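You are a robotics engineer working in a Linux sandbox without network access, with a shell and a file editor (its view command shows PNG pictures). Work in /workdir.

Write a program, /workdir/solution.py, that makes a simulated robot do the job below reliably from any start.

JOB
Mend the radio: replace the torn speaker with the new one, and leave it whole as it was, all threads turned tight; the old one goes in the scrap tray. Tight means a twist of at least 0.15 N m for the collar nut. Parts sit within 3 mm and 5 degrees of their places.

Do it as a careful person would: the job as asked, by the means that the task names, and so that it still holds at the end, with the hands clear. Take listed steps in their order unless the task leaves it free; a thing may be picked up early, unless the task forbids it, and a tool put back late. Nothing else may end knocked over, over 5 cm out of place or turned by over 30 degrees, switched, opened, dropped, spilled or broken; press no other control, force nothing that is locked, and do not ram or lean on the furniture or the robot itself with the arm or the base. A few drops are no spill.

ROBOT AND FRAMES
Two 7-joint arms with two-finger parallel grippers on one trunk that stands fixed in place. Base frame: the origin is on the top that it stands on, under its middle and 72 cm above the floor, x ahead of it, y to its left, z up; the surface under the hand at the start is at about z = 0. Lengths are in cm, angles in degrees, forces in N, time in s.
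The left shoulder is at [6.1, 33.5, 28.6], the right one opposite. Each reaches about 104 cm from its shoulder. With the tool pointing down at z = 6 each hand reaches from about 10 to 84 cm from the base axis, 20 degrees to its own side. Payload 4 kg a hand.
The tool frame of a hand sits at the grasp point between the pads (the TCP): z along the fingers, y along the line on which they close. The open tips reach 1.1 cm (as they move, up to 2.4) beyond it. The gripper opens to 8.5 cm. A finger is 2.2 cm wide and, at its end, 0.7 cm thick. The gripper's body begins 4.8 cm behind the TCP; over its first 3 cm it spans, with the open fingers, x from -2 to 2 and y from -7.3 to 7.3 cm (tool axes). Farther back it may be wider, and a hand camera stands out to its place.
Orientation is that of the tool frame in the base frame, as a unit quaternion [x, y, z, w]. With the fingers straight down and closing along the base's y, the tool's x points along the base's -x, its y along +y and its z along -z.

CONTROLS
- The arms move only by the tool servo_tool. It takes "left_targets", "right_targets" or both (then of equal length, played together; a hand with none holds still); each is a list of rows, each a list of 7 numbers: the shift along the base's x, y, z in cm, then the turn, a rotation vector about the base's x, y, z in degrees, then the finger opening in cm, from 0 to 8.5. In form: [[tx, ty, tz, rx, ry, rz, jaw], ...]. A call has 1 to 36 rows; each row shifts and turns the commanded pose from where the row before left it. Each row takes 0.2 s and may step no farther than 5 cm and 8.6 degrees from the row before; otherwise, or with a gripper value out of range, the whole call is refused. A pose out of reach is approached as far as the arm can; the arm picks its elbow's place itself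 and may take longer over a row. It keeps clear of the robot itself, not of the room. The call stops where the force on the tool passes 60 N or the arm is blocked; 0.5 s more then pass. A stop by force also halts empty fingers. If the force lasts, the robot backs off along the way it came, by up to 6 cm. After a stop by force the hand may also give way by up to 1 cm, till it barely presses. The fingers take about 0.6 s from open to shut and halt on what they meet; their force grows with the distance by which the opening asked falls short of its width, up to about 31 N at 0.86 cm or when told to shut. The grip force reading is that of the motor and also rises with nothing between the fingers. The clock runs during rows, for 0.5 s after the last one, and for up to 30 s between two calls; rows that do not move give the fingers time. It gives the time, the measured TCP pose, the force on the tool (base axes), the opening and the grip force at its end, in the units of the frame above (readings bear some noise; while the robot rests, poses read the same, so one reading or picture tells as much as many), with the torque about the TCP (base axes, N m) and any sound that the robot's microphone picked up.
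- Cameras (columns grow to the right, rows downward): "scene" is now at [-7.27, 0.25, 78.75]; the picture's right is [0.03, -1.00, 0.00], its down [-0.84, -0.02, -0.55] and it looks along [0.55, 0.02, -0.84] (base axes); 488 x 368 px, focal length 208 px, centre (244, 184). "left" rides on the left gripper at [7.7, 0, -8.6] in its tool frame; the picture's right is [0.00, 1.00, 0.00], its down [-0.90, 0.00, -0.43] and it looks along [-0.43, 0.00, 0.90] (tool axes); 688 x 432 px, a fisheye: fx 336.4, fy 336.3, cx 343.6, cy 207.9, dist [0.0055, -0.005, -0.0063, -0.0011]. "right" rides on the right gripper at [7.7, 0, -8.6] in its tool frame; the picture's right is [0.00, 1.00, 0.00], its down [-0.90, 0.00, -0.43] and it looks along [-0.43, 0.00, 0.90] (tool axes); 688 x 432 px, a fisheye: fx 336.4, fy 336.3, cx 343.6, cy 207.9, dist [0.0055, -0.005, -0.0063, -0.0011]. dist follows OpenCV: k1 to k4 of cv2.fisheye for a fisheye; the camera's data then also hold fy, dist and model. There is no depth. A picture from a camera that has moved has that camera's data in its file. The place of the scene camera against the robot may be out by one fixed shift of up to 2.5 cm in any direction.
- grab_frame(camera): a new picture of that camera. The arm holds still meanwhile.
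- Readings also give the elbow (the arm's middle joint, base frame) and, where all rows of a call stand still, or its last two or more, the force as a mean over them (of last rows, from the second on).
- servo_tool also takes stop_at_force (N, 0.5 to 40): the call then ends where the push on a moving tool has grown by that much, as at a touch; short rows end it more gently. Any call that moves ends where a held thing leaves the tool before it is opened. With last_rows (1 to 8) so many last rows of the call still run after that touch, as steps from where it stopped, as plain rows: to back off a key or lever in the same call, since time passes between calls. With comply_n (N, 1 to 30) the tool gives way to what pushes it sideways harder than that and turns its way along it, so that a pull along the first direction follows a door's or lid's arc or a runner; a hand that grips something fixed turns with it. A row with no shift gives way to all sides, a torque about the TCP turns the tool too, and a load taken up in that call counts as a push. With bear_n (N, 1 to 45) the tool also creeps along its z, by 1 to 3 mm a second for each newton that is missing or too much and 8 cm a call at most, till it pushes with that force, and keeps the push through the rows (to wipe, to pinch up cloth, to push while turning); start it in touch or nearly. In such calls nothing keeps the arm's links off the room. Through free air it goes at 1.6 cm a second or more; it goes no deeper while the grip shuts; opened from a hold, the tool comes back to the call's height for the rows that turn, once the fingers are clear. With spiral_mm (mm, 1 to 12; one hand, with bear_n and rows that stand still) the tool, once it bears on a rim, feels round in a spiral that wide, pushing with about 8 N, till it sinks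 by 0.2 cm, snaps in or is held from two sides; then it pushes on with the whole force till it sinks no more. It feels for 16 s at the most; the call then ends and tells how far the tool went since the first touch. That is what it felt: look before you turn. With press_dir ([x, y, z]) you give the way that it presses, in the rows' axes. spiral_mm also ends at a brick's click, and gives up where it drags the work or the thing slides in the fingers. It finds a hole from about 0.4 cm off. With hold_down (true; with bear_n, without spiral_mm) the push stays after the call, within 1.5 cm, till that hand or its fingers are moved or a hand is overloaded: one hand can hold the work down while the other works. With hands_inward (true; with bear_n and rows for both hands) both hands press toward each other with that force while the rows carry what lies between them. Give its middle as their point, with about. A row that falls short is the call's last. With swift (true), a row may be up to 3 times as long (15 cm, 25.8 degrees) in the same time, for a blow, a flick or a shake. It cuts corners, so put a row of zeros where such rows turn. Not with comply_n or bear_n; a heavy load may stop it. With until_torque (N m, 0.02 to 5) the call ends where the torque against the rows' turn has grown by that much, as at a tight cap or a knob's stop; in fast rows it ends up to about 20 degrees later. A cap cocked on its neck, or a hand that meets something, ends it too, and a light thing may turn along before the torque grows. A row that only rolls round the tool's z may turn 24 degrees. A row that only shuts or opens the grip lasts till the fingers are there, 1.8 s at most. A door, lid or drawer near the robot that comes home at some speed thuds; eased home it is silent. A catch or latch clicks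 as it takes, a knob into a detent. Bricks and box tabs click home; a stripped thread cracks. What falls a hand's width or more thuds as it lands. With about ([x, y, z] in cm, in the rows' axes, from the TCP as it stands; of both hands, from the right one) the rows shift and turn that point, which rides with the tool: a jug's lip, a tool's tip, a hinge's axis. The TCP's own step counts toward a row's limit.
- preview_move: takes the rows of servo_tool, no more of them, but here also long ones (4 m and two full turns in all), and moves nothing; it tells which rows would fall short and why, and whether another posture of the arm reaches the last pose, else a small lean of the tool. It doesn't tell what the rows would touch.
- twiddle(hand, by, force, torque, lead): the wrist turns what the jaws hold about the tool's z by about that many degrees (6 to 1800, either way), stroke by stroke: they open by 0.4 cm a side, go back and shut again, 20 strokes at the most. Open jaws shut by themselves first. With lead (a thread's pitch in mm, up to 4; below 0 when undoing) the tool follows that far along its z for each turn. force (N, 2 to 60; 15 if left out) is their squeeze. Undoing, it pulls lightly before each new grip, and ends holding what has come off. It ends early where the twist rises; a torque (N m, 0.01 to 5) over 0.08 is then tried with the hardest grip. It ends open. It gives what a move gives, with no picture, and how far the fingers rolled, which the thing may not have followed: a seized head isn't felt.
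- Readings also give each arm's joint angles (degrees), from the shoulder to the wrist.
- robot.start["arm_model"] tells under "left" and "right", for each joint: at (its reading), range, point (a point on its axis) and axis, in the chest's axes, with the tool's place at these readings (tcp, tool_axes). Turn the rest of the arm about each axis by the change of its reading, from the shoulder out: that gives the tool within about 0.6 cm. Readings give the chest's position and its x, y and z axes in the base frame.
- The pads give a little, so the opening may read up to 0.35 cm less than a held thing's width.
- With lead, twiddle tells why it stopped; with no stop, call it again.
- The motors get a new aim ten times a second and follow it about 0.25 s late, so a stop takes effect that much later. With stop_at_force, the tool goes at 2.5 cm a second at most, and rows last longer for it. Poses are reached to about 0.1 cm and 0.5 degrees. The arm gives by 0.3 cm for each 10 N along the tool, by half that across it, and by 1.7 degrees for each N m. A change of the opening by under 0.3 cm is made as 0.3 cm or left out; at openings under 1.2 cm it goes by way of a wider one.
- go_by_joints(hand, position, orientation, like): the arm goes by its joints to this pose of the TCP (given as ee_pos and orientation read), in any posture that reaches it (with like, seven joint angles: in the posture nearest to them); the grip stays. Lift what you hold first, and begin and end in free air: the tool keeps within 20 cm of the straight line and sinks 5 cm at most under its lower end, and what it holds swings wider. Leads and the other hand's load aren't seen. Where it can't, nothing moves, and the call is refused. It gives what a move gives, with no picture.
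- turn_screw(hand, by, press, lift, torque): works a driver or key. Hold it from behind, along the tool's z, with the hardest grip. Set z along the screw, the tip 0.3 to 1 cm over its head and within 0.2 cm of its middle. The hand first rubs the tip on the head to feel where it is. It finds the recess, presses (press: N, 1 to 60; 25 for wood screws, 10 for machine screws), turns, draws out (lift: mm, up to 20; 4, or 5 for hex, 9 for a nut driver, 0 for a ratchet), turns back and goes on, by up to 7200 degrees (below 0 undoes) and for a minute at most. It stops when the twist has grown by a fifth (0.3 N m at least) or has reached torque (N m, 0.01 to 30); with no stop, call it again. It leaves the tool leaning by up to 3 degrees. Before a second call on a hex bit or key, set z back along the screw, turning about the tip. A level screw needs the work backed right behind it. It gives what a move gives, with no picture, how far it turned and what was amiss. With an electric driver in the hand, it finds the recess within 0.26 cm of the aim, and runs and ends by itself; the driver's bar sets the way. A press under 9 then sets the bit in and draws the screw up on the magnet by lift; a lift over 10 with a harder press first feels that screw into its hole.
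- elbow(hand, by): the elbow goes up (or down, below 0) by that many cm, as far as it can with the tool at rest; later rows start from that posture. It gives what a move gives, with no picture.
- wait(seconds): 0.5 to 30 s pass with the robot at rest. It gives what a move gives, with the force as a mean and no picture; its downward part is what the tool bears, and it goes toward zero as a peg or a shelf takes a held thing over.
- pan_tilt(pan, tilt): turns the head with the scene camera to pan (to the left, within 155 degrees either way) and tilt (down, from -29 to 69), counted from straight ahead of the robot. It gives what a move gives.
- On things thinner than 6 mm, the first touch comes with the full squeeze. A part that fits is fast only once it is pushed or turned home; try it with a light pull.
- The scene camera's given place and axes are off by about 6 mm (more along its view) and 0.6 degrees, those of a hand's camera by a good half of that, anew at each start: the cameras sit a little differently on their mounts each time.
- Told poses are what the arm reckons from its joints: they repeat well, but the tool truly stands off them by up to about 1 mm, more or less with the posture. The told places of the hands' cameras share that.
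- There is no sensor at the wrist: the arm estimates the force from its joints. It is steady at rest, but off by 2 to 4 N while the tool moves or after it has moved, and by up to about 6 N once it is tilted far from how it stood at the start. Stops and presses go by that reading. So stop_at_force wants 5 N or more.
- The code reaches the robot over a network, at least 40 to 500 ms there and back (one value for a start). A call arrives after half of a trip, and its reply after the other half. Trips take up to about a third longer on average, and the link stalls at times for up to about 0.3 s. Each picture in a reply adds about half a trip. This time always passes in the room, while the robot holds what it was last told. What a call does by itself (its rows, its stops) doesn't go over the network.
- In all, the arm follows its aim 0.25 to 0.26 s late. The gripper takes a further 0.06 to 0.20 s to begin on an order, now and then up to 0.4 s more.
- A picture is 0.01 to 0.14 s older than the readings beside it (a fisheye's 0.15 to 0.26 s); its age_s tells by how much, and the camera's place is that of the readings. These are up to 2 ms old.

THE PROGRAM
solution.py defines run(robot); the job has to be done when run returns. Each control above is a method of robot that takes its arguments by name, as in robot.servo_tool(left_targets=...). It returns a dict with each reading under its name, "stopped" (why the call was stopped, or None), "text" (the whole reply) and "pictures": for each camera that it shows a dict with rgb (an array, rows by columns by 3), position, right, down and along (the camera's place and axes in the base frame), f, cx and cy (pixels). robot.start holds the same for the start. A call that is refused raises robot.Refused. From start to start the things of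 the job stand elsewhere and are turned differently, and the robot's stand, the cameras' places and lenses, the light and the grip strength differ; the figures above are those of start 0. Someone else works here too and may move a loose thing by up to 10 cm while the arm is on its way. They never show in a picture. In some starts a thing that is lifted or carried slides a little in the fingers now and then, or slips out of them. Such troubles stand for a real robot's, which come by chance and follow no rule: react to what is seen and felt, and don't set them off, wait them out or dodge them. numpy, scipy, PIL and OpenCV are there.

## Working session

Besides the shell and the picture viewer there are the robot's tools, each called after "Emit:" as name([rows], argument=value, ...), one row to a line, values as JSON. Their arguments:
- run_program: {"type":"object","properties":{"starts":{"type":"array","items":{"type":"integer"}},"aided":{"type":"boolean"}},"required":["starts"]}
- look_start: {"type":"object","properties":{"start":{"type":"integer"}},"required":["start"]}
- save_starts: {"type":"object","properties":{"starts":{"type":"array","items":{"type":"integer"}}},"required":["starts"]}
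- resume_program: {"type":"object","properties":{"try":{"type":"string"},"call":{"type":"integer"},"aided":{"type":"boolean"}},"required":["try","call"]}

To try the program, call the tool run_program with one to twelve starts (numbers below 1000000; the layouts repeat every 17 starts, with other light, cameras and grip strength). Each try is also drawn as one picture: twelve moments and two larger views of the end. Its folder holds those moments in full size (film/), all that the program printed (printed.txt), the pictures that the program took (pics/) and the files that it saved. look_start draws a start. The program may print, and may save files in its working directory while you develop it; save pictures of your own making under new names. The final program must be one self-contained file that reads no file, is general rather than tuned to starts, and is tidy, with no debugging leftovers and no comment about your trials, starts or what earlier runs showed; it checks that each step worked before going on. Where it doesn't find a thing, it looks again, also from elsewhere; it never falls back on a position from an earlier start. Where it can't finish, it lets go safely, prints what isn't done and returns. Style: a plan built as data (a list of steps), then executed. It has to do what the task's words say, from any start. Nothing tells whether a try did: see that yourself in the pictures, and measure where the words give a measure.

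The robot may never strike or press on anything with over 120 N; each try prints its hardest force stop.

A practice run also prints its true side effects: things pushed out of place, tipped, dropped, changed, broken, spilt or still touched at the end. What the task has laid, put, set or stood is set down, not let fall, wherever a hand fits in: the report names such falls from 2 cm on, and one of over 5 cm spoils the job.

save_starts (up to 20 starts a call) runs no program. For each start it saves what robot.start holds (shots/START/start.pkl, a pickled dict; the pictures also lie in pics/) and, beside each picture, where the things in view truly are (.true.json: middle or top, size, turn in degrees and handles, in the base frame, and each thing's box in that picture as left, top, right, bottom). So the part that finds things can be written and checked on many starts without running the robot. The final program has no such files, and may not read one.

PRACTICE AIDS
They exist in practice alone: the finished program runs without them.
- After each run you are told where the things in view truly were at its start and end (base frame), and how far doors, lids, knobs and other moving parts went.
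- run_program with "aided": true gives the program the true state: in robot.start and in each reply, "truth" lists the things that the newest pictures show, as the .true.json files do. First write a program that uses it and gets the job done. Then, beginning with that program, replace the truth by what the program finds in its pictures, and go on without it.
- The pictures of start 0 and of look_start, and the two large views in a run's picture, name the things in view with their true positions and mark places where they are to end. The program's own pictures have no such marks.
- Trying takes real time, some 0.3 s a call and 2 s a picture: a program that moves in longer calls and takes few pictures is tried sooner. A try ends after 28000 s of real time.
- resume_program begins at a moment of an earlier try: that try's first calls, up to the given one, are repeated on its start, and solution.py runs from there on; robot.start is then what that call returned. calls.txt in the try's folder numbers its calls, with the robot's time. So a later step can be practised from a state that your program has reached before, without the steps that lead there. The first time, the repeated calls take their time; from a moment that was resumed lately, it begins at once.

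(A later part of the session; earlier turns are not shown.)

View /workdir/m1.png

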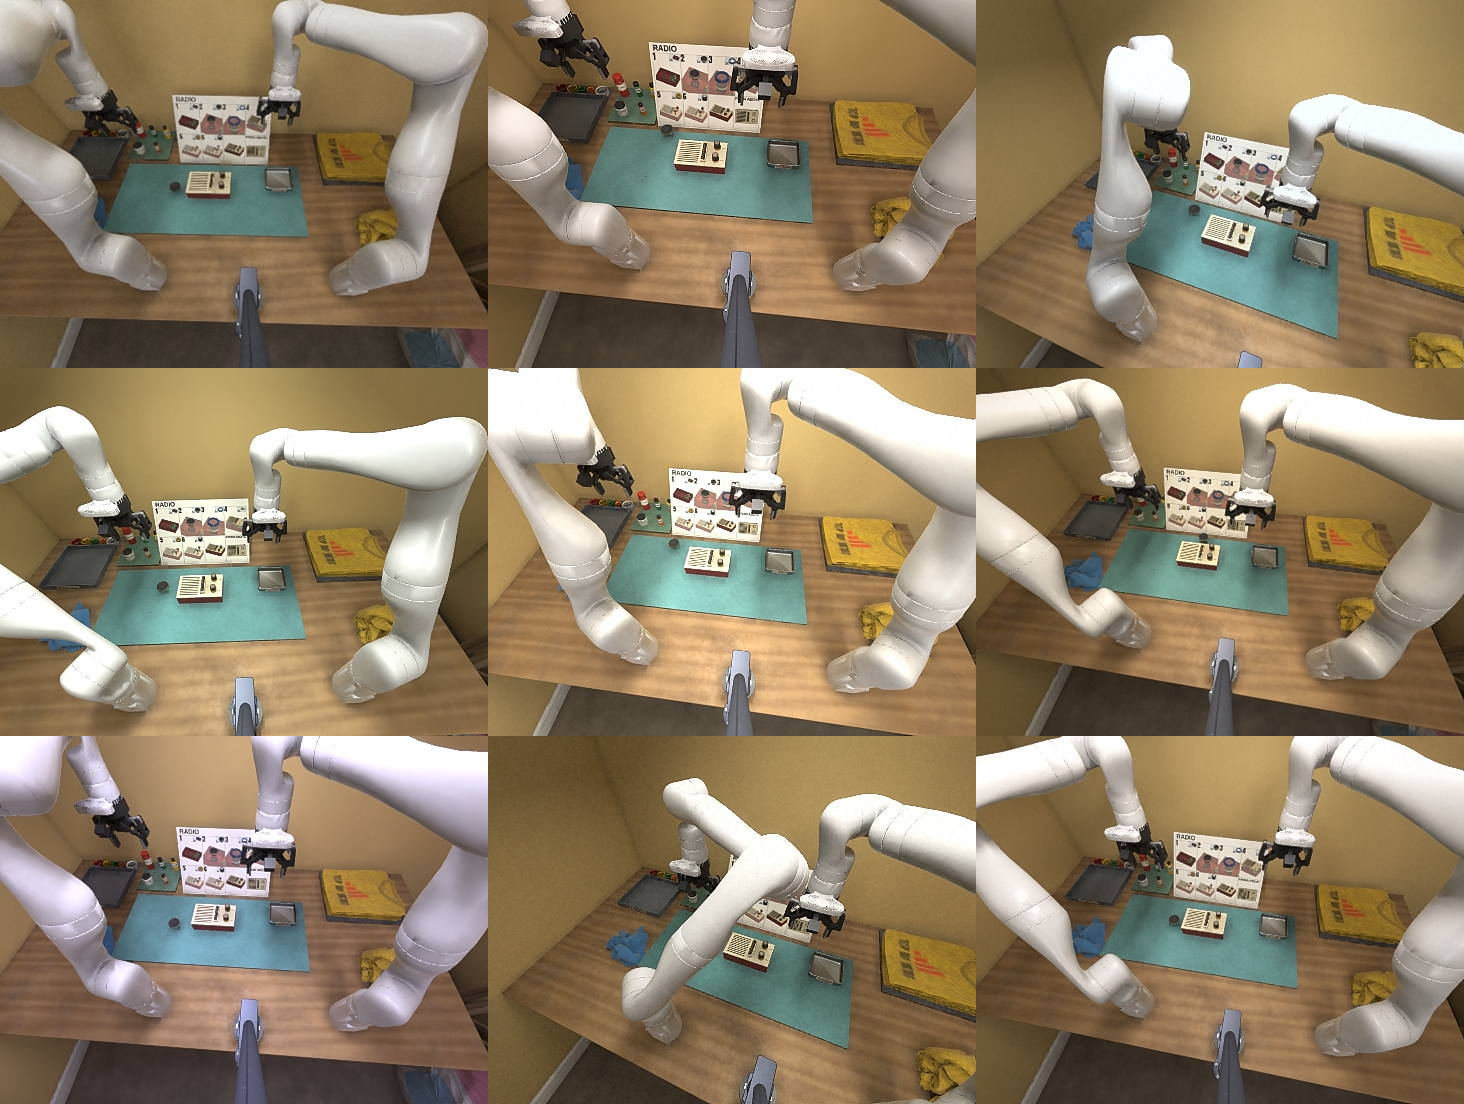

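View /workdir/m2.png

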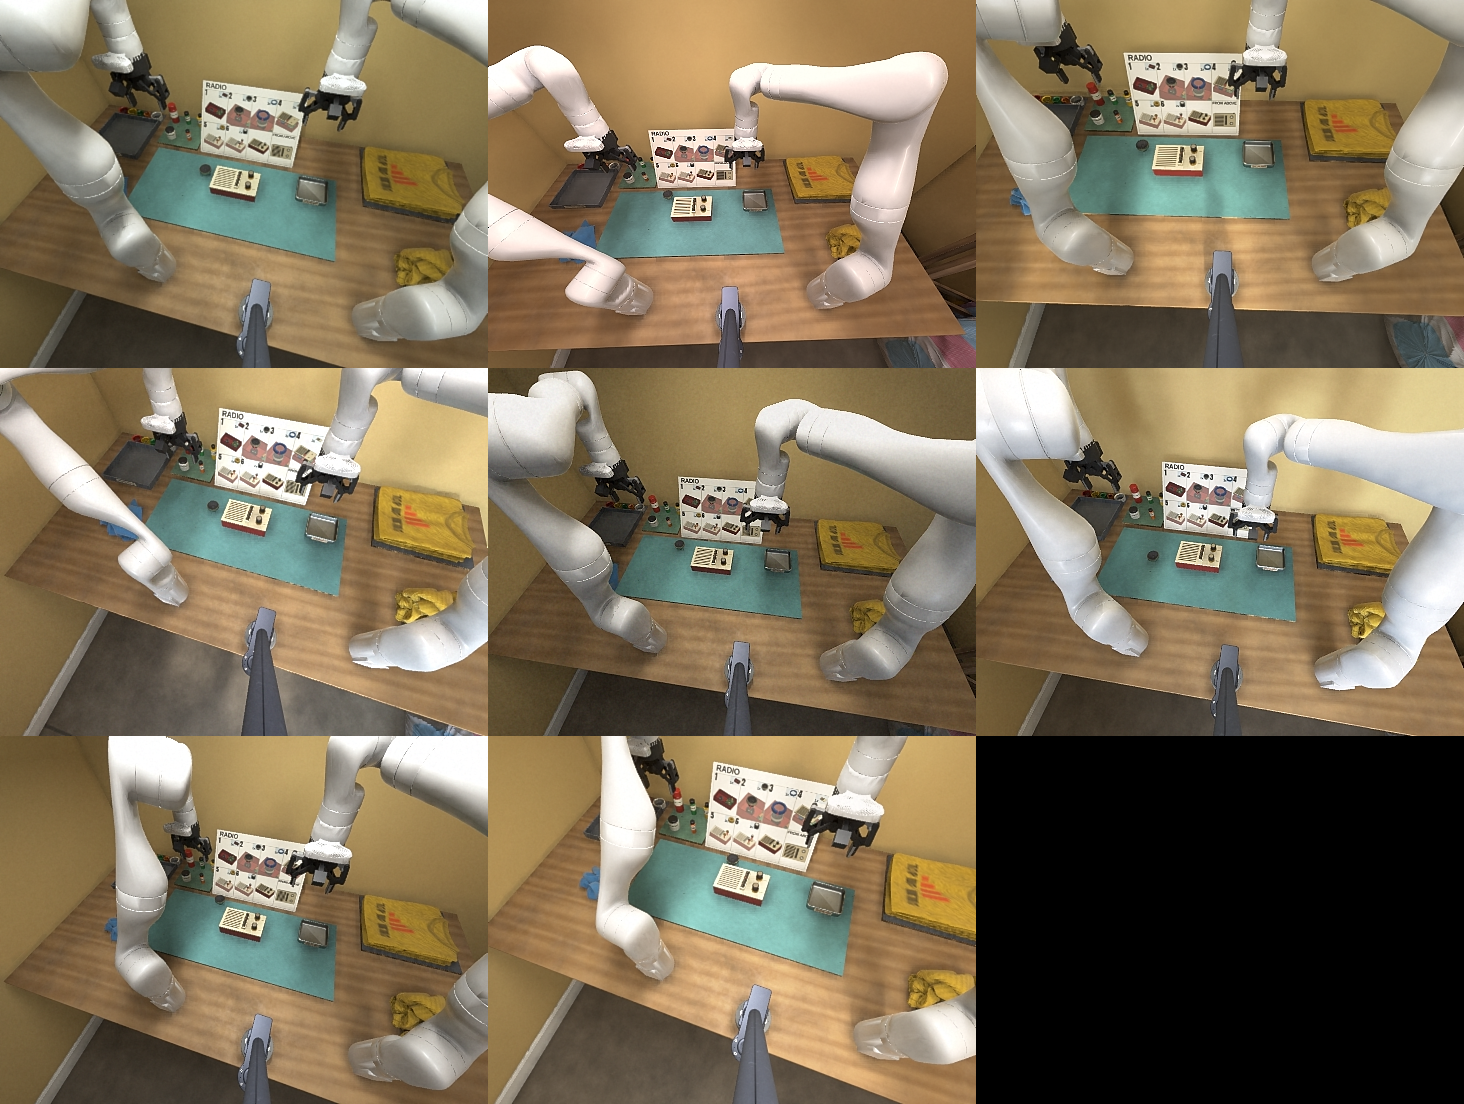

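```bash
cd /workdir; cat > lib0.py <<'E'
import numpy as np, cv2
from scipy.spatial.transform import Rotation as Rot
DOWN=Rot.from_quat([0,1,0,0])
def ori(yaw=0,pitch=0,roll=0):
    return Rot.from_euler('z',yaw,degrees=True)*Rot.from_euler('y',-pitch,degrees=True)*Rot.from_euler('x',roll,degrees=True)*DOWN
class B:
    def __init__(s,robot):
        s.r=robot; s.st=robot.start; s.jaw={h:min(8.5,s.st[h+'_finger_gap']) for h in('left','right')}
    def pos(s,h): return np.array(s.st[h+'_ee_pos'],float)
    def rot(s,h): return Rot.from_quat(s.st[h+'_orientation'])
    def call(s,name,**k):
        r=getattr(s.r,name)(**k)
        if 'left_ee_pos' in r: s.st=r
        return r
    def show(s,h,tag=''):
        r=s.st
        print(tag,'t',r['t'],h,r[h+'_ee_pos'],'rv',np.round((s.rot(h)*DOWN.inv()).as_rotvec(degrees=True),1),'F',r[h+'_ft_force'],'T',r[h+'_ft_torque'],'gap',r[h+'_finger_gap'],r[h+'_gripper_force'],'stop',r['stopped'], {k:r[k] for k in r if 'sound' in k})
    def move(s,h,p=None,R=None,jaw=None,step=4,astep=8,hold=0,**k):
        p=s.pos(h) if p is None else np.array(p,float)
        d=p-s.pos(h)
        rv=np.zeros(3) if R is None else (R*s.rot(h).inv()).as_rotvec(degrees=True)
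        if jaw is not None: s.jaw[h]=jaw
        n=max(1,int(np.ceil(max(np.linalg.norm(d)/step,np.linalg.norm(rv)/astep))))
        rows=[[*map(float,d/n),*map(float,rv/n),float(s.jaw[h])]]*n+[[0,0,0,0,0,0,float(s.jaw[h])]]*hold
        while rows:
            r=s.call('servo_tool',**{h+'_targets':rows[:36]},**k); rows=rows[36:]
            if r['stopped']: break
        return r
    def grip(s,h,jaw):
        s.jaw[h]=jaw
        return s.call('servo_tool',**{h+'_targets':[[0,0,0,0,0,0,jaw]]})
    def pic(s,c): return s.r.grab_frame(camera=c)
E
cat > e1.py <<'E'
def run(robot):
    b=B(robot)
    h='left'
    r=b.move(h,[50,24,26],ori(0,25)); print(r['text']); print(r.keys(), r.get('pictures',{}).keys())
    r=b.pic(h); print(r['text'], r.keys())
    b.move(h,[58,22,25],ori(0,15)); b.show(h); b.pic(h)
    b.move(h,[60,12,26],ori(0,20)); b.show(h); b.pic(h)
    b.move(h,[60,3,26],ori(0,20)); b.show(h); b.pic(h)
    b.move(h,[54,3,17],ori(0,20)); b.show(h); b.pic(h)
    b.move(h,[54,13,17],ori(0,20)); b.show(h); b.pic(h)
    b.move(h,[54,23,17],ori(0,20)); b.show(h); b.pic(h)
    b.move(h,[44,17,16],ori(0,0)); b.show(h); b.pic(h)
    b.move(h,[42,11.4,13],ori(0,0)); b.show(h); b.pic(h)
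    b.move(h,[41,31.8,8],ori(0,0)); b.show(h); b.pic(h)
E
cat > pre.py <<'E'
E
sed -i "s/    h='left'/    h='left'; b.move('right',[45,-25,30])/" e1.py
cat lib0.py e1.py > solution.py
```

```text
(no output)
```

Emit:
run_program(starts=[0], aided=true)

```text
start 0: the program ran to its end; ended at 17 s after 21 calls; force stops 0; side effects: none; picture: runs/002_start0/film.png
truly, at the start (base frame, cm): new speaker middle [40.8, 31.8, 2.7], turned -94.0 degrees; radio front middle [42.0, 17.0, 6.5], turned -90.0 degrees; collar nut middle [39.4, 11.4, 6.8], turned -90.0 degrees; radio knob middle [39.4, 11.4, 8.6], turned -90.0 degrees; collar nut middle [44.6, 11.4, 6.8], turned -90.0 degrees; radio knob middle [44.6, 11.4, 8.6], turned -90.0 degrees; scrap tray top [46.5, -13.0, 1.6], turned -90.0 degrees; scrap tray middle [46.5, -13.0, 2.6], turned -90.0 degrees; glue tube middle [63.0, 45.0, 4.2], turned -90.0 degrees; radio leaflet middle [66.5, 12.2, 13.3], turned -91.0 degrees; paste jar middle [63.0, 54.0, 3.6], turned -90.0 degrees; radio case middle [42.4, 17.0, 5.1], turned -90.0 degrees; supplies mat middle [68.0, 49.5, 0.6], turned -90.0 degrees; flux bottle middle [73.5, 42.7, 4.7], turned -90.0 degrees; solder tube middle [73.5, 49.5, 4.7], turned -90.0 degrees; contact spray can middle [73.5, 56.3, 6.2], turned -90.0 degrees
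truly, at the end (base frame, cm): new speaker middle [40.8, 31.8, 2.7], turned -94.0 degrees; radio front middle [42.0, 17.0, 6.5], turned -90.0 degrees; collar nut middle [39.4, 11.4, 6.8], turned -90.0 degrees; radio knob middle [39.4, 11.4, 8.6], turned -90.0 degrees; collar nut middle [44.6, 11.4, 6.8], turned -90.0 degrees; radio knob middle [44.6, 11.4, 8.6], turned -90.0 degrees; scrap tray top [46.5, -13.0, 1.6], turned -90.0 degrees; teal work mat middle [38.0, 17.0, 0.6], turned -90.0 degrees; radio case middle [42.4, 17.0, 5.1], turned -90.0 degrees; glue tube middle [63.0, 45.0, 4.2], turned -90.0 degrees; scrap tray middle [46.5, -13.0, 2.6], turned -90.0 degrees; radio leaflet middle [66.5, 12.2, 13.3], turned -91.0 degrees; paste jar middle [63.0, 54.0, 3.6], turned -90.0 degrees; supplies mat middle [68.0, 49.5, 0.6], turned -90.0 degrees; solder tube middle [73.5, 49.5, 4.7], turned -90.0 degrees; blue cloth middle [27.3, 66.9, 2.1], its own corners [[34.6, 75.7, 0.1], [23.8, 73.7, 0.1], [21.6, 57.8, 0.1], [39.1, 67.4, 1.5]], 22% lying open
t: 4.0
left_ee_pos: [50.0, 24.0, 26.08]
left_orientation: [-0.003, 0.976, 0.001, 0.218]
left_ft_force: [-2.8, 0.4, -0.7]
left_ft_torque: [-0.07, -0.38, 0.04]
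left_finger_gap: 8.52
left_gripper_force: 0.1
left_joint angles: [77.0, 13.7, 73.4, 115.5, -17.0, 36.2, -175.7]
left_elbow: [9.3, 23.0, 69.31]
right_ee_pos: [45.0, -24.97, 29.95]
right_orientation: [0.001, 1.0, 0.001, 0.0]
right_ft_force: [0.5, 1.4, -0.3]
right_ft_torque: [0.09, 0.08, 0.02]
right_finger_gap: 8.52
right_gripper_force: 0.0
right_joint angles: [-13.1, 15.9, -32.1, 92.0, 8.6, 74.6, 159.6]
right_elbow: [16.8, -36.19, 69.11]
left joints allow a turn about the tool's z of: [360.0, -40.0]
chest position: [-0.0, -0.01, 28.57]
chest axes: [[1.0, 0.0, 0.0], [0.0, 1.0, 0.0], [0.0, 0.0, 1.0]]
head pan, tilt: [1.6, 56.7]
dict_keys(['stopped', 'text', 't', 'left_ee_pos', 'left_orientation', 'left_ft_force', 'left_ft_torque', 'left_finger_gap', 'left_gripper_force', 'left_joint angles', 'left_elbow', 'right_ee_pos', 'right_orientation', 'right_ft_force', 'right_ft_torque', 'right_finger_gap', 'right_gripper_force', 'right_joint angles', 'right_elbow', "left joints allow a turn about the tool's z of", 'chest position', 'chest axes', 'head pan, tilt', 'truth', 'pictures']) dict_keys([])
taken dict_keys(['stopped', 'text', 'taken', 'truth', 'pictures'])
 t 5.3 left [58.04, 21.97, 24.93] rv [  0.1 -14.7  -0.6] F [-2.0, 0.3, -0.5] T [-0.03, -0.23, 0.12] gap 8.52 0.1 stop None {}
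 t 6.7 left [59.93, 11.93, 26.02] rv [  0.  -20.2   0.2] F [-1.7, 1.0, -0.2] T [-0.21, -0.19, -0.07] gap 8.52 0.1 stop None {}
 t 8.2 left [60.0, 3.05, 25.96] rv [ -0.1 -20.3   0.1] F [-1.3, 0.9, -0.5] T [-0.09, -0.2, -0.06] gap 8.52 0.0 stop None {}
 t 9.6 left [53.99, 3.07, 17.03] rv [ -0.1 -19.9   0. ] F [-1.2, 1.5, 0.6] T [-0.32, -0.07, 0.0] gap 8.52 0.2 stop None {}
 t 10.9 left [53.99, 13.0, 17.03] rv [ -0.5 -19.9  -0.1] F [-1.8, 1.1, 0.0] T [-0.21, -0.13, 0.02] gap 8.52 0.0 stop None {}
 t 12.3 left [53.95, 22.91, 17.0] rv [  0.1 -19.9   0. ] F [-1.7, -0.2, -0.6] T [-0.02, -0.23, 0.04] gap 8.52 0.0 stop None {}
 t 13.7 left [44.06, 17.07, 16.01] rv [ 0.6 -0.5 -0.1] F [-0.4, -0.1, -0.1] T [-0.03, 0.0, 0.06] gap 8.52 0.1 stop None {}
 t 14.8 left [41.94, 11.27, 12.94] rv [-0.1  0.2  0. ] F [-2.0, 0.1, -0.5] T [-0.08, -0.2, 0.12] gap 8.52 0.2 stop None {}
 t 16.9 left [41.05, 31.85, 8.07] rv [-0.3  0.2  0. ] F [-0.7, -0.2, -1.4] T [-0.04, -0.09, 0.12] gap 8.52 0.0 stop None {}
```

```bash
cd /workdir; ls runs/002_start0 runs/002_start0/pics; cat runs/002_start0/calls.txt | head; cat > mont.py <<'E'
import sys,cv2,numpy as np
# mont.py out cols scale rot files...
out,cols,sc,rot=sys.argv[1],int(sys.argv[2]),float(sys.argv[3]),int(sys.argv[4])
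ims=[]
for f in sys.argv[5:]:
    im=cv2.imread(f)
    if rot: im=im[::-1,::-1].copy()
    im=cv2.resize(im,(int(688*sc),int(432*sc)),interpolation=cv2.INTER_CUBIC if sc>1 else cv2.INTER_AREA)
    cv2.putText(im,f.split('/')[-1],(3,14),0,0.5,(0,255,0),1)
    ims.append(im)
while len(ims)%cols: ims.append(np.zeros_like(ims[0]))
cv2.imwrite(out,np.vstack([np.hstack(ims[i:i+cols]) for i in range(0,len(ims),cols)]))
E
python3 mont.py m1.png 2 1 1 $(ls runs/002_start0/pics/*left.png | sed -n 2,7p)
```

```text
runs/002_start0:
calls.txt
film
film.png
pics
printed.txt
solution.py

runs/002_start0/pics:
000_left.json
000_left.png
000_right.json
000_right.png
000_scene.json
000_scene.png
003_left.json
003_left.png
006_left.json
006_left.png
008_left.json
008_left.png
010_left.json
010_left.png
012_left.json
012_left.png
015_left.json
015_left.png
017_left.json
017_left.png
019_left.json
019_left.png
021_left.json
021_left.png
024_left.json
024_left.png
1 1.6 s servo_tool
2 4.0 s servo_tool
3 4.0 s grab_frame
4 5.3 s servo_tool
5 5.4 s grab_frame
6 6.7 s servo_tool
7 6.8 s grab_frame
8 8.2 s servo_tool
9 8.3 s grab_frame
10 9.6 s servo_tool
```

View /workdir/m1.png

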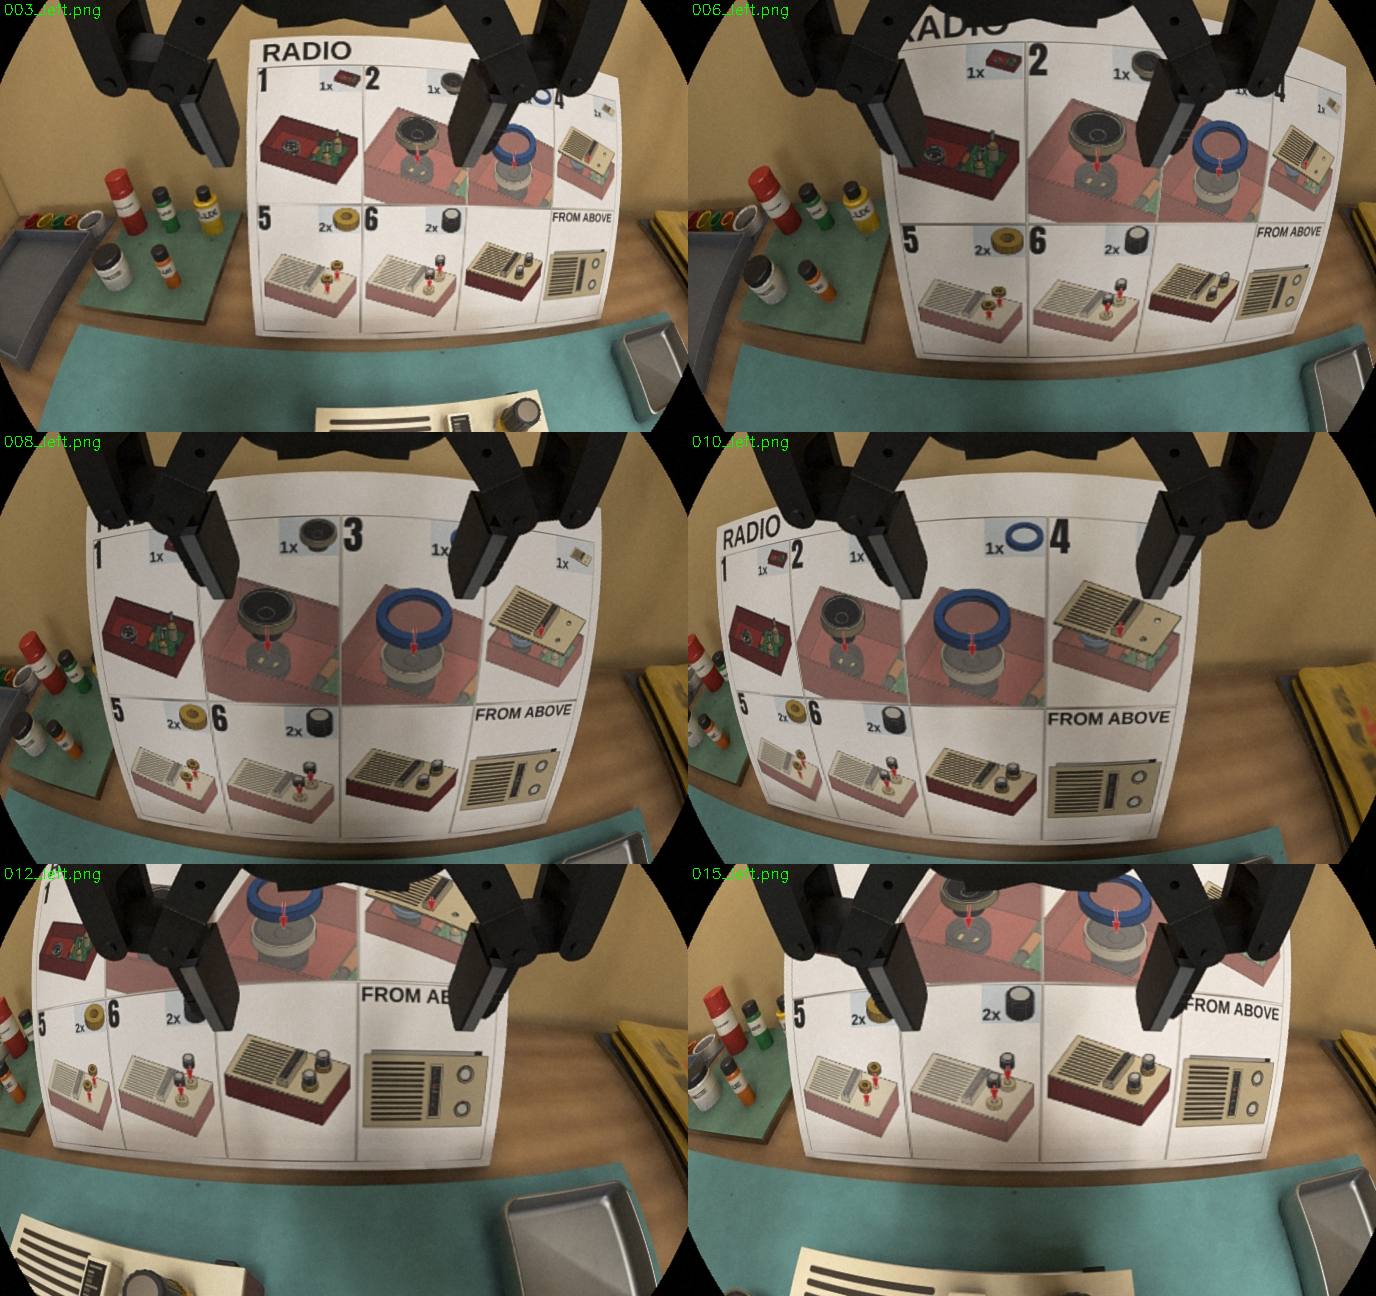

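```bash
cd /workdir; python3 mont.py m1.png 2 1.0 1 $(ls runs/002_start0/pics/*left.png | sed -n 8,11p); python3 - <<'E'
import cv2,numpy as np
a=cv2.imread('runs/002_start0/pics/008_left.png')[::-1,::-1]
b=cv2.imread('runs/002_start0/pics/010_left.png')[::-1,::-1]
c=cv2.imread('runs/002_start0/pics/006_left.png')[::-1,::-1]
x=np.hstack([c[90:230,200:480],a[130:270,200:480]])
y=np.hstack([b[130:270,210:490],a[270:410,120:400]])
cv2.imwrite('m2.png',cv2.resize(np.vstack([x,y]),None,fx=3,fy=3,interpolation=cv2.INTER_CUBIC))
E
```

```text
(no output)
```

View /workdir/m1.png

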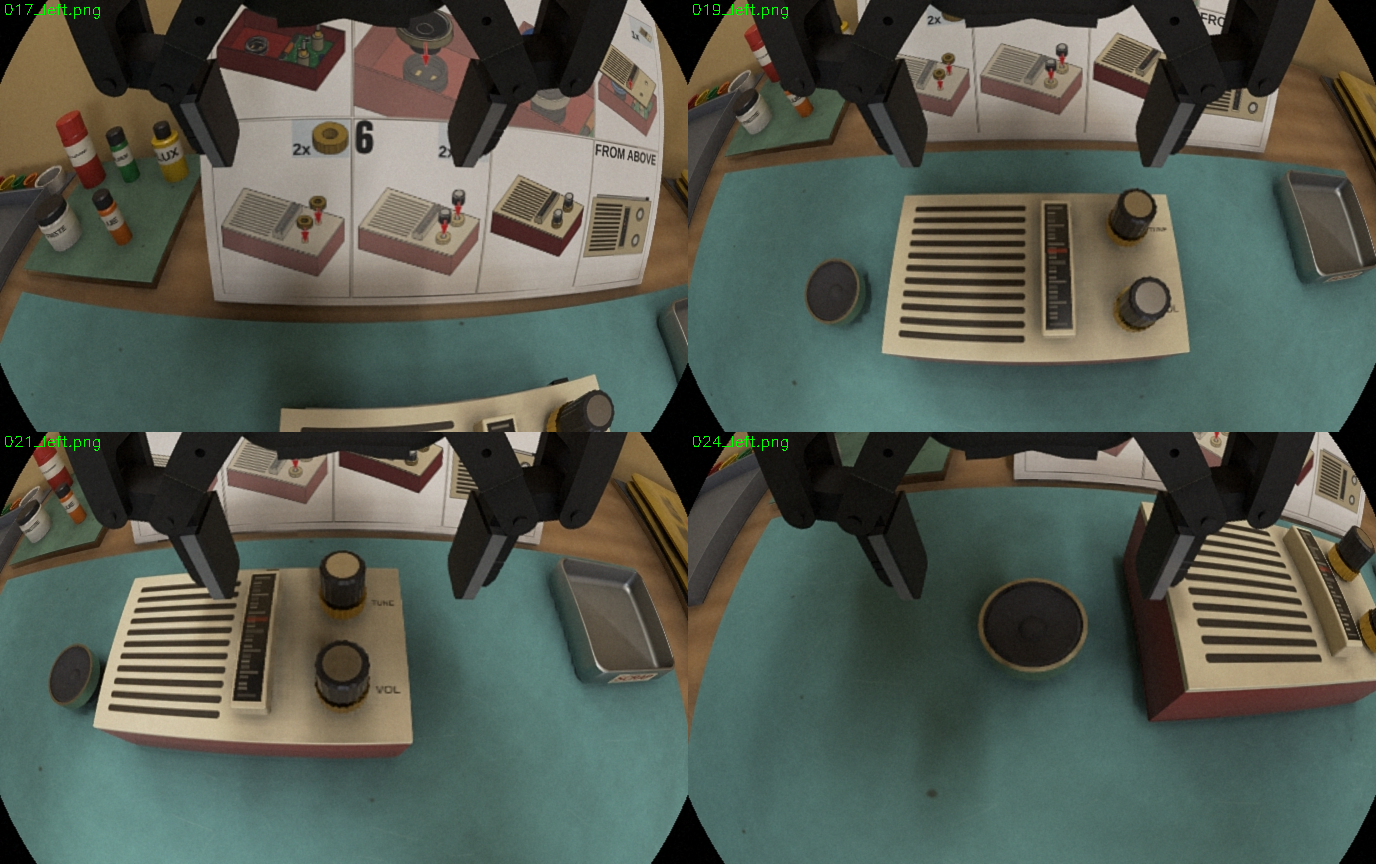

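View /workdir/m2.png

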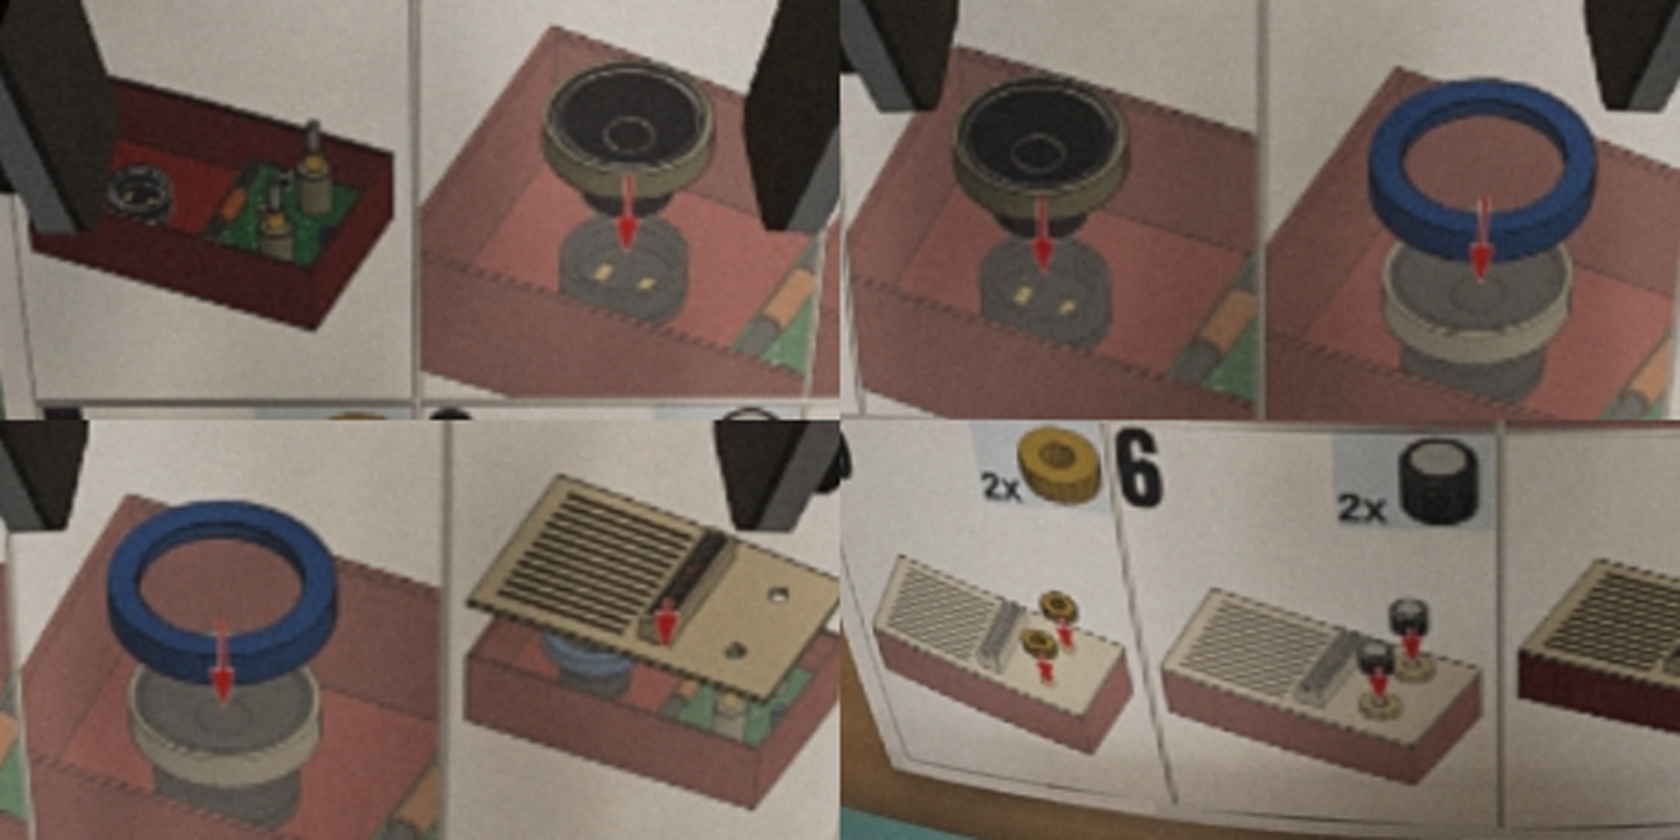

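```bash
cd /workdir; cat >> lib0.py <<'E'
    def truth(s,names=('knob','nut','front','case','speaker','ring','gasket')):
        r=s.r.grab_frame(camera='scene') if False else s.last
        for t in r['truth']:
            if any(n in t['name'] for n in names) : print('     ',{k:v for k,v in t.items() if k not in('box',)})
    def look(s,c,names=('knob','nut','front','case','speaker','ring','gasket')):
        s.last=s.pic(c); s.truth(names); return s.last
E
cat > e2.py <<'E'
def run(robot):
    b=B(robot)
    h='left'; b.move('right',[45,-25,30])
    b.move(h,[32,36,12],ori(0,0))
    for jaw in (8.5,6.5,5,3.5,2.5,1.5,0):
        b.move(h,[32,36,4.5],ori(),jaw=jaw,hold=3)
        b.move(h,[32,36,1.5],ori(),step=0.15,stop_at_force=6); b.show(h,f'touch {jaw}')
    b.move(h,[32,36,16],ori(),jaw=4)
    b.move(h,[39.4,11.4,16],ori())
    b.look(h)
    b.move(h,[39.4,11.4,10.4],ori(),step=1,stop_at_force=10); b.show(h)
    b.look(h,('knob',))
    r=b.grip(h,0); b.show(h,'grip')
    b.look(h,('knob',))
    for i in range(10):
        b.move(h,b.pos(h)+[0,0,0.3],hold=2); b.show(h,'pull')
        if i%2: b.look(h,('knob','case'))
    print(b.st['text'])
E
cat lib0.py e2.py > solution.py
```

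```text
(no output)
```

Emit:
run_program(starts=[0], aided=true)

```text
start 0: the program ran to its end; ended at 56 s after 38 calls; force stops 0; side effects: rd case was pushed out of place; rd knob is still touched; picture: runs/003_start0/film.png
truly, at the start (base frame, cm): new speaker middle [40.8, 31.8, 2.7], turned -94.0 degrees; radio front middle [42.0, 17.0, 6.5], turned -90.0 degrees; collar nut middle [39.4, 11.4, 6.8], turned -90.0 degrees; radio knob middle [39.4, 11.4, 8.6], turned -90.0 degrees; collar nut middle [44.6, 11.4, 6.8], turned -90.0 degrees; radio knob middle [44.6, 11.4, 8.6], turned -90.0 degrees; scrap tray top [46.5, -13.0, 1.6], turned -90.0 degrees; scrap tray middle [46.5, -13.0, 2.6], turned -90.0 degrees; glue tube middle [63.0, 45.0, 4.2], turned -90.0 degrees; radio leaflet middle [66.5, 12.2, 13.3], turned -91.0 degrees; paste jar middle [63.0, 54.0, 3.6], turned -90.0 degrees; radio case middle [42.4, 17.0, 5.1], turned -90.0 degrees; supplies mat middle [68.0, 49.5, 0.6], turned -90.0 degrees; flux bottle middle [73.5, 42.7, 4.7], turned -90.0 degrees; solder tube middle [73.5, 49.5, 4.7], turned -90.0 degrees; contact spray can middle [73.5, 56.3, 6.2], turned -90.0 degrees
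truly, at the end (base frame, cm): new speaker middle [40.8, 31.8, 2.7], turned -94.0 degrees; radio front middle [41.8, 16.4, 8.4], turned -96.0 degrees; collar nut middle [38.9, 11.2, 9.9], turned -96.0 degrees; radio knob middle [39.4, 11.3, 11.6], turned -88.0 degrees; collar nut middle [43.8, 10.6, 8.3], turned -96.0 degrees; radio knob middle [44.3, 10.7, 10.0], turned -96.0 degrees; scrap tray top [46.5, -13.0, 1.6], turned -90.0 degrees; radio case middle [41.7, 16.4, 7.0], turned -96.0 degrees; teal work mat middle [38.0, 17.0, 0.6], turned -90.0 degrees; radio leaflet middle [66.5, 12.2, 13.3], turned -91.0 degrees; scrap tray middle [46.5, -13.0, 2.6], turned -90.0 degrees; folded yellow t-shirt middle [61.5, -52.0, 4.1], turned -179.0 degrees; folded yellow t-shirt middle [60.8, -52.6, 2.1], turned 179.0 degrees; glue tube middle [63.0, 45.0, 4.2], turned -90.0 degrees; shirt board middle [61.0, -52.0, 0.6], turned 180.0 degrees; yellow t-shirt middle [21.2, -52.2, 4.4], its own corners (two of the hem, then the upper outer ends) [[20.4, -42.8, 0.4], [23.2, -53.2, 0.2], [8.3, -44.1, 1.2], [27.2, -45.3, 0.1]], the middle of its top edge [18.0, -63.3, 0.4], 12% lying open
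': [9.2, 11.5]}
      {'name': 'radio knob', 'centre': [44.6, 11.1, 9.4], 'size': [2.3, 2.3, 1.9], 'yaw': -92.0, 'tilt': 11, 'foot_top_z': [8.3, 10.6]}
      {'name': 'radio case', 'centre': [41.9, 16.7, 6.3], 'size': [18.0, 11.3, 7.8], 'yaw': -92.0, 'tilt': 11, 'foot_top_z': [1.1, 11.4]}
pull t 52.5 left [39.41, 11.29, 12.51] rv [0.1 0.2 0.5] F [-0.9, 0.4, -6.2] T [-0.24, -0.04, 0.14] gap 2.33 31.1 stop None {}
pull t 53.7 left [39.45, 11.29, 12.79] rv [0.1 0.2 0.5] F [-1.8, 0.8, -5.5] T [-0.41, -0.11, 0.11] gap 2.33 30.4 stop None {}
      {'name': 'radio knob', 'centre': [39.4, 11.3, 10.9], 'size': [2.3, 2.3, 1.9], 'yaw': -89.0, 'tilt': 14, 'foot_top_z': [9.7, 12.1]}
      {'name': 'radio knob', 'centre': [44.5, 10.9, 9.7], 'size': [2.3, 2.3, 1.9], 'yaw': -94.0, 'tilt': 14, 'foot_top_z': [8.4, 10.9]}
      {'name': 'radio case', 'centre': [41.8, 16.6, 6.6], 'size': [18.0, 11.3, 7.8], 'yaw': -94.0, 'tilt': 14, 'foot_top_z': [1.0, 12.2]}
pull t 55.0 left [39.42, 11.29, 13.12] rv [0.1 0.2 0.5] F [-1.6, 1.1, -6.4] T [-0.48, -0.05, 0.05] gap 2.33 31.2 stop None {}
pull t 56.2 left [39.38, 11.23, 13.46] rv [0.1 0.2 0.5] F [-1.7, 0.3, -7.0] T [-0.31, -0.04, -0.01] gap 2.33 30.2 stop None {}
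      {'name': 'radio knob', 'centre': [39.4, 11.2, 11.6], 'size': [2.3, 2.3, 1.9], 'yaw': -88.0, 'tilt': 18, 'foot_top_z': [10.3, 12.8]}
      {'name': 'radio knob', 'centre': [44.3, 10.7, 10.0], 'size': [2.3, 2.3, 1.9], 'yaw': -96.0, 'tilt': 18, 'foot_top_z': [8.7, 11.3]}
      {'name': 'radio case', 'centre': [41.7, 16.4, 7.0], 'size': [18.0, 11.3, 7.8], 'yaw': -96.0, 'tilt': 18, 'foot_top_z': [1.0, 13.0]}
t: 56.2
left_ee_pos: [39.38, 11.23, 13.46]
left_orientation: [-0.004, 1.0, 0.001, -0.002]
left_ft_force: [-1.7, 0.3, -7.0]
left_mean force: [-1.63, 0.63, -7.13]
left_ft_torque: [-0.31, -0.04, -0.01]
left_finger_gap: 2.33
left_gripper_force: 30.2
left_joint angles: [78.3, 41.2, 70.9, 111.7, -45.0, 61.6, -167.8]
left_elbow: [12.69, 5.61, 59.79]
right_ee_pos: [45.0, -24.96, 29.95]
right_orientation: [0.001, 1.0, 0.001, 0.001]
right_ft_force: [0.4, 1.3, -0.5]
right_mean force: [0.4, 1.21, -0.34]
right_ft_torque: [0.09, 0.05, 0.01]
right_finger_gap: 8.52
right_gripper_force: 0.0
right_joint angles: [-13.1, 15.9, -32.1, 92.0, 8.6, 74.5, 159.6]
right_elbow: [16.69, -36.21, 69.18]
left joints allow a turn about the tool's z of: [360.0, -30.0]
chest position: [-0.0, -0.01, 28.57]
chest axes: [[1.0, 0.0, -0.0001], [0.0, 1.0, 0.0], [0.0001, 0.0, 1.0]]
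head pan, tilt: [1.6, 56.7]
```

```bash
cd /workdir; head -40 runs/003_start0/printed.txt | cut -c1-220
```

```text
touch 8.5 t 9.7 left [32.09, 36.02, 2.27] rv [0. 0. 0.] F [0.6, 0.4, 1.3] T [-0.07, 0.08, 0.07] gap 8.52 0.0 stop stopped in row 19 (left hand): the force on the tool changed by as much as was asked; the commanded pose n
touch 6.5 t 14.5 left [31.99, 35.97, 2.96] rv [0. 0. 0.] F [-1.2, -0.4, 0.8] T [0.06, -0.07, 0.08] gap 6.53 0.1 stop stopped in row 14 (left hand): the force on the tool changed by as much as was asked; the commanded pos
touch 5 t 18.7 left [31.93, 36.0, 3.28] rv [0.  0.1 0. ] F [-1.0, 0.2, 0.4] T [-0.06, -0.19, 0.1] gap 5.04 0.2 stop stopped in row 11 (left hand): the force on the tool changed by as much as was asked; the commanded pose
touch 3.5 t 22.6 left [32.01, 36.02, 3.52] rv [ 0.  -0.3  0. ] F [-1.6, 0.1, 0.6] T [-0.08, -0.25, 0.03] gap 3.55 0.1 stop stopped in row 9 (left hand): the force on the tool changed by as much as was asked; the commande
touch 2.5 t 26.5 left [32.05, 36.02, 3.6] rv [0.  0.1 0. ] F [-0.4, -0.5, 0.0] T [0.11, -0.15, 0.03] gap 2.48 0.1 stop stopped in row 9 (left hand): the force on the tool changed by as much as was asked; the commanded po
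touch 1.5 t 30.2 left [31.97, 36.01, 3.62] rv [0. 0. 0.] F [-0.6, -0.2, 0.4] T [-0.04, -0.13, 0.1] gap 1.48 0.1 stop stopped in row 8 (left hand): the force on the tool changed by as much as was asked; the commanded pose
touch 0 t 33.8 left [32.01, 36.01, 3.61] rv [0. 0. 0.] F [-1.2, 1.1, 0.3] T [-0.29, -0.22, 0.14] gap 0.0 20.9 stop stopped in row 8 (left hand): the force on the tool changed by as much as was asked; the commanded pose n
      {'name': 'new speaker', 'centre': [40.8, 31.8, 2.7], 'size': [5.0, 5.0, 2.9], 'yaw': -94.0, 'tilt': 0, 'foot_top_z': [1.2, 4.1]}
      {'name': 'radio front', 'centre': [42.0, 17.0, 6.5], 'size': [18.0, 10.6, 2.2], 'yaw': -90.0, 'tilt': 0, 'foot_top_z': [5.4, 7.6]}
      {'name': 'collar nut', 'centre': [39.4, 11.4, 6.8], 'size': [2.6, 2.6, 1.2], 'yaw': -90.0, 'tilt': 0, 'foot_top_z': [6.2, 7.4]}
      {'name': 'radio knob', 'centre': [39.4, 11.4, 8.6], 'size': [2.3, 2.3, 1.9], 'yaw': -90.0, 'tilt': 0, 'foot_top_z': [7.6, 9.5]}
      {'name': 'collar nut', 'centre': [44.6, 11.4, 6.8], 'size': [2.6, 2.6, 1.2], 'yaw': -90.0, 'tilt': 0, 'foot_top_z': [6.2, 7.4]}
      {'name': 'radio knob', 'centre': [44.6, 11.4, 8.6], 'size': [2.3, 2.3, 1.9], 'yaw': -90.0, 'tilt': 0, 'foot_top_z': [7.6, 9.5]}
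      {'name': 'radio case', 'centre': [42.4, 17.0, 5.1], 'size': [18.0, 11.3, 7.8], 'yaw': -90.0, 'tilt': 0, 'foot_top_z': [1.2, 9.0]}
 t 42.0 left [39.4, 11.28, 10.39] rv [0.5 0.  0. ] F [-0.7, 0.4, -1.3] T [-0.14, -0.16, 0.11] gap 4.0 0.0 stop None {}
      {'name': 'radio knob', 'centre': [39.4, 11.4, 8.6], 'size': [2.3, 2.3, 1.9], 'yaw': -90.0, 'tilt': 0, 'foot_top_z': [7.6, 9.5]}
      {'name': 'radio knob', 'centre': [44.6, 11.4, 8.6], 'size': [2.3, 2.3, 1.9], 'yaw': -90.0, 'tilt': 0, 'foot_top_z': [7.6, 9.5]}
grip t 43.4 left [39.41, 11.32, 10.39] rv [0.6 0.  0.5] F [-1.1, 1.9, -0.5] T [-0.12, -0.07, 0.04] gap 2.28 30.6 stop None {}
      {'name': 'radio knob', 'centre': [39.4, 11.3, 8.6], 'size': [2.3, 2.3, 1.9], 'yaw': -90.0, 'tilt': 0, 'foot_top_z': [7.6, 9.5]}
      {'name': 'radio knob', 'centre': [44.6, 11.4, 8.6], 'size': [2.3, 2.3, 1.9], 'yaw': -90.0, 'tilt': 0, 'foot_top_z': [7.6, 9.5]}
pull t 44.8 left [39.39, 11.32, 10.55] rv [0.2 0.2 0.5] F [-1.5, 0.1, -6.3] T [-0.15, -0.1, 0.14] gap 2.28 31.1 stop None {}
pull t 46.0 left [39.38, 11.34, 10.84] rv [0.2 0.2 0.3] F [-1.0, 1.3, -6.7] T [-0.38, -0.12, 0.07] gap 2.28 30.6 stop None {}
      {'name': 'radio knob', 'centre': [39.4, 11.3, 9.0], 'size': [2.3, 2.3, 1.9], 'yaw': -90.0, 'tilt': 2, 'foot_top_z': [8.0, 10.0]}
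      {'name': 'radio knob', 'centre': [44.6, 11.3, 8.8], 'size': [2.3, 2.3, 1.9], 'yaw': -90.0, 'tilt': 2, 'foot_top_z': [7.8, 9.8]}
      {'name': 'radio case', 'centre': [42.2, 16.9, 5.4], 'size': [18.0, 11.3, 7.8], 'yaw': -90.0, 'tilt': 2, 'foot_top_z': [1.2, 9.6]}
pull t 47.4 left [39.36, 11.3, 11.18] rv [0.1 0.2 0.3] F [-1.5, 0.2, -6.6] T [-0.34, -0.09, -0.07] gap 2.28 30.6 stop None {}
pull t 48.5 left [39.39, 11.27, 11.4] rv [0.2 0.2 0.5] F [-1.1, 0.9, -6.9] T [-0.27, -0.15, 0.07] gap 2.28 31.3 stop None {}
      {'name': 'radio knob', 'centre': [39.4, 11.3, 9.6], 'size': [2.3, 2.3, 1.9], 'yaw': -90.0, 'tilt': 5, 'foot_top_z': [8.5, 10.6]}
      {'name': 'radio knob', 'centre': [44.6, 11.2, 9.1], 'size': [2.3, 2.3, 1.9], 'yaw': -91.0, 'tilt': 5, 'foot_top_z': [8.0, 10.1]}
      {'name': 'radio case', 'centre': [42.1, 16.8, 5.7], 'size': [18.0, 11.3, 7.8], 'yaw': -91.0, 'tilt': 5, 'foot_top_z': [1.1, 10.3]}
pull t 49.9 left [39.44, 11.28, 11.78] rv [0.1 0.2 0.5] F [-1.3, 0.7, -6.3] T [-0.24, -0.18, 0.13] gap 2.33 30.6 stop None {}
pull t 51.1 left [39.45, 11.29, 12.26] rv [0.1 0.2 0.5] F [-0.9, 0.7, -6.4] T [-0.29, -0.05, -0.01] gap 2.33 31.1 stop None {}
      {'name': 'radio knob', 'centre': [39.5, 11.3, 10.4], 'size': [2.3, 2.3, 1.9], 'yaw': -89.0, 'tilt': 11, 'foot_top_z': [9.2, 11.5]}
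      {'name': 'radio knob', 'centre': [44.6, 11.1, 9.4], 'size': [2.3, 2.3, 1.9], 'yaw': -92.0, 'tilt': 11, 'foot_top_z': [8.3, 10.6]}
      {'name': 'radio case', 'centre': [41.9, 16.7, 6.3], 'size': [18.0, 11.3, 7.8], 'yaw': -92.0, 'tilt': 11, 'foot_top_z': [1.1, 11.4]}
pull t 52.5 left [39.41, 11.29, 12.51] rv [0.1 0.2 0.5] F [-0.9, 0.4, -6.2] T [-0.24, -0.04, 0.14] gap 2.33 31.1 stop None {}
pull t 53.7 left [39.45, 11.29, 12.79] rv [0.1 0.2 0.5] F [-1.8, 0.8, -5.5] T [-0.41, -0.11, 0.11] gap 2.33 30.4 stop None {}
      {'name': 'radio knob', 'centre': [39.4, 11.3, 10.9], 'size': [2.3, 2.3, 1.9], 'yaw': -89.0, 'tilt': 14, 'foot_top_z': [9.7, 12.1]}
      {'name': 'radio knob', 'centre': [44.5, 10.9, 9.7], 'size': [2.3, 2.3, 1.9], 'yaw': -94.0, 'tilt': 14, 'foot_top_z': [8.4, 10.9]}
      {'name': 'radio case', 'centre': [41.8, 16.6, 6.6], 'size': [18.0, 11.3, 7.8], 'yaw': -94.0, 'tilt': 14, 'foot_top_z': [1.0, 12.2]}
```

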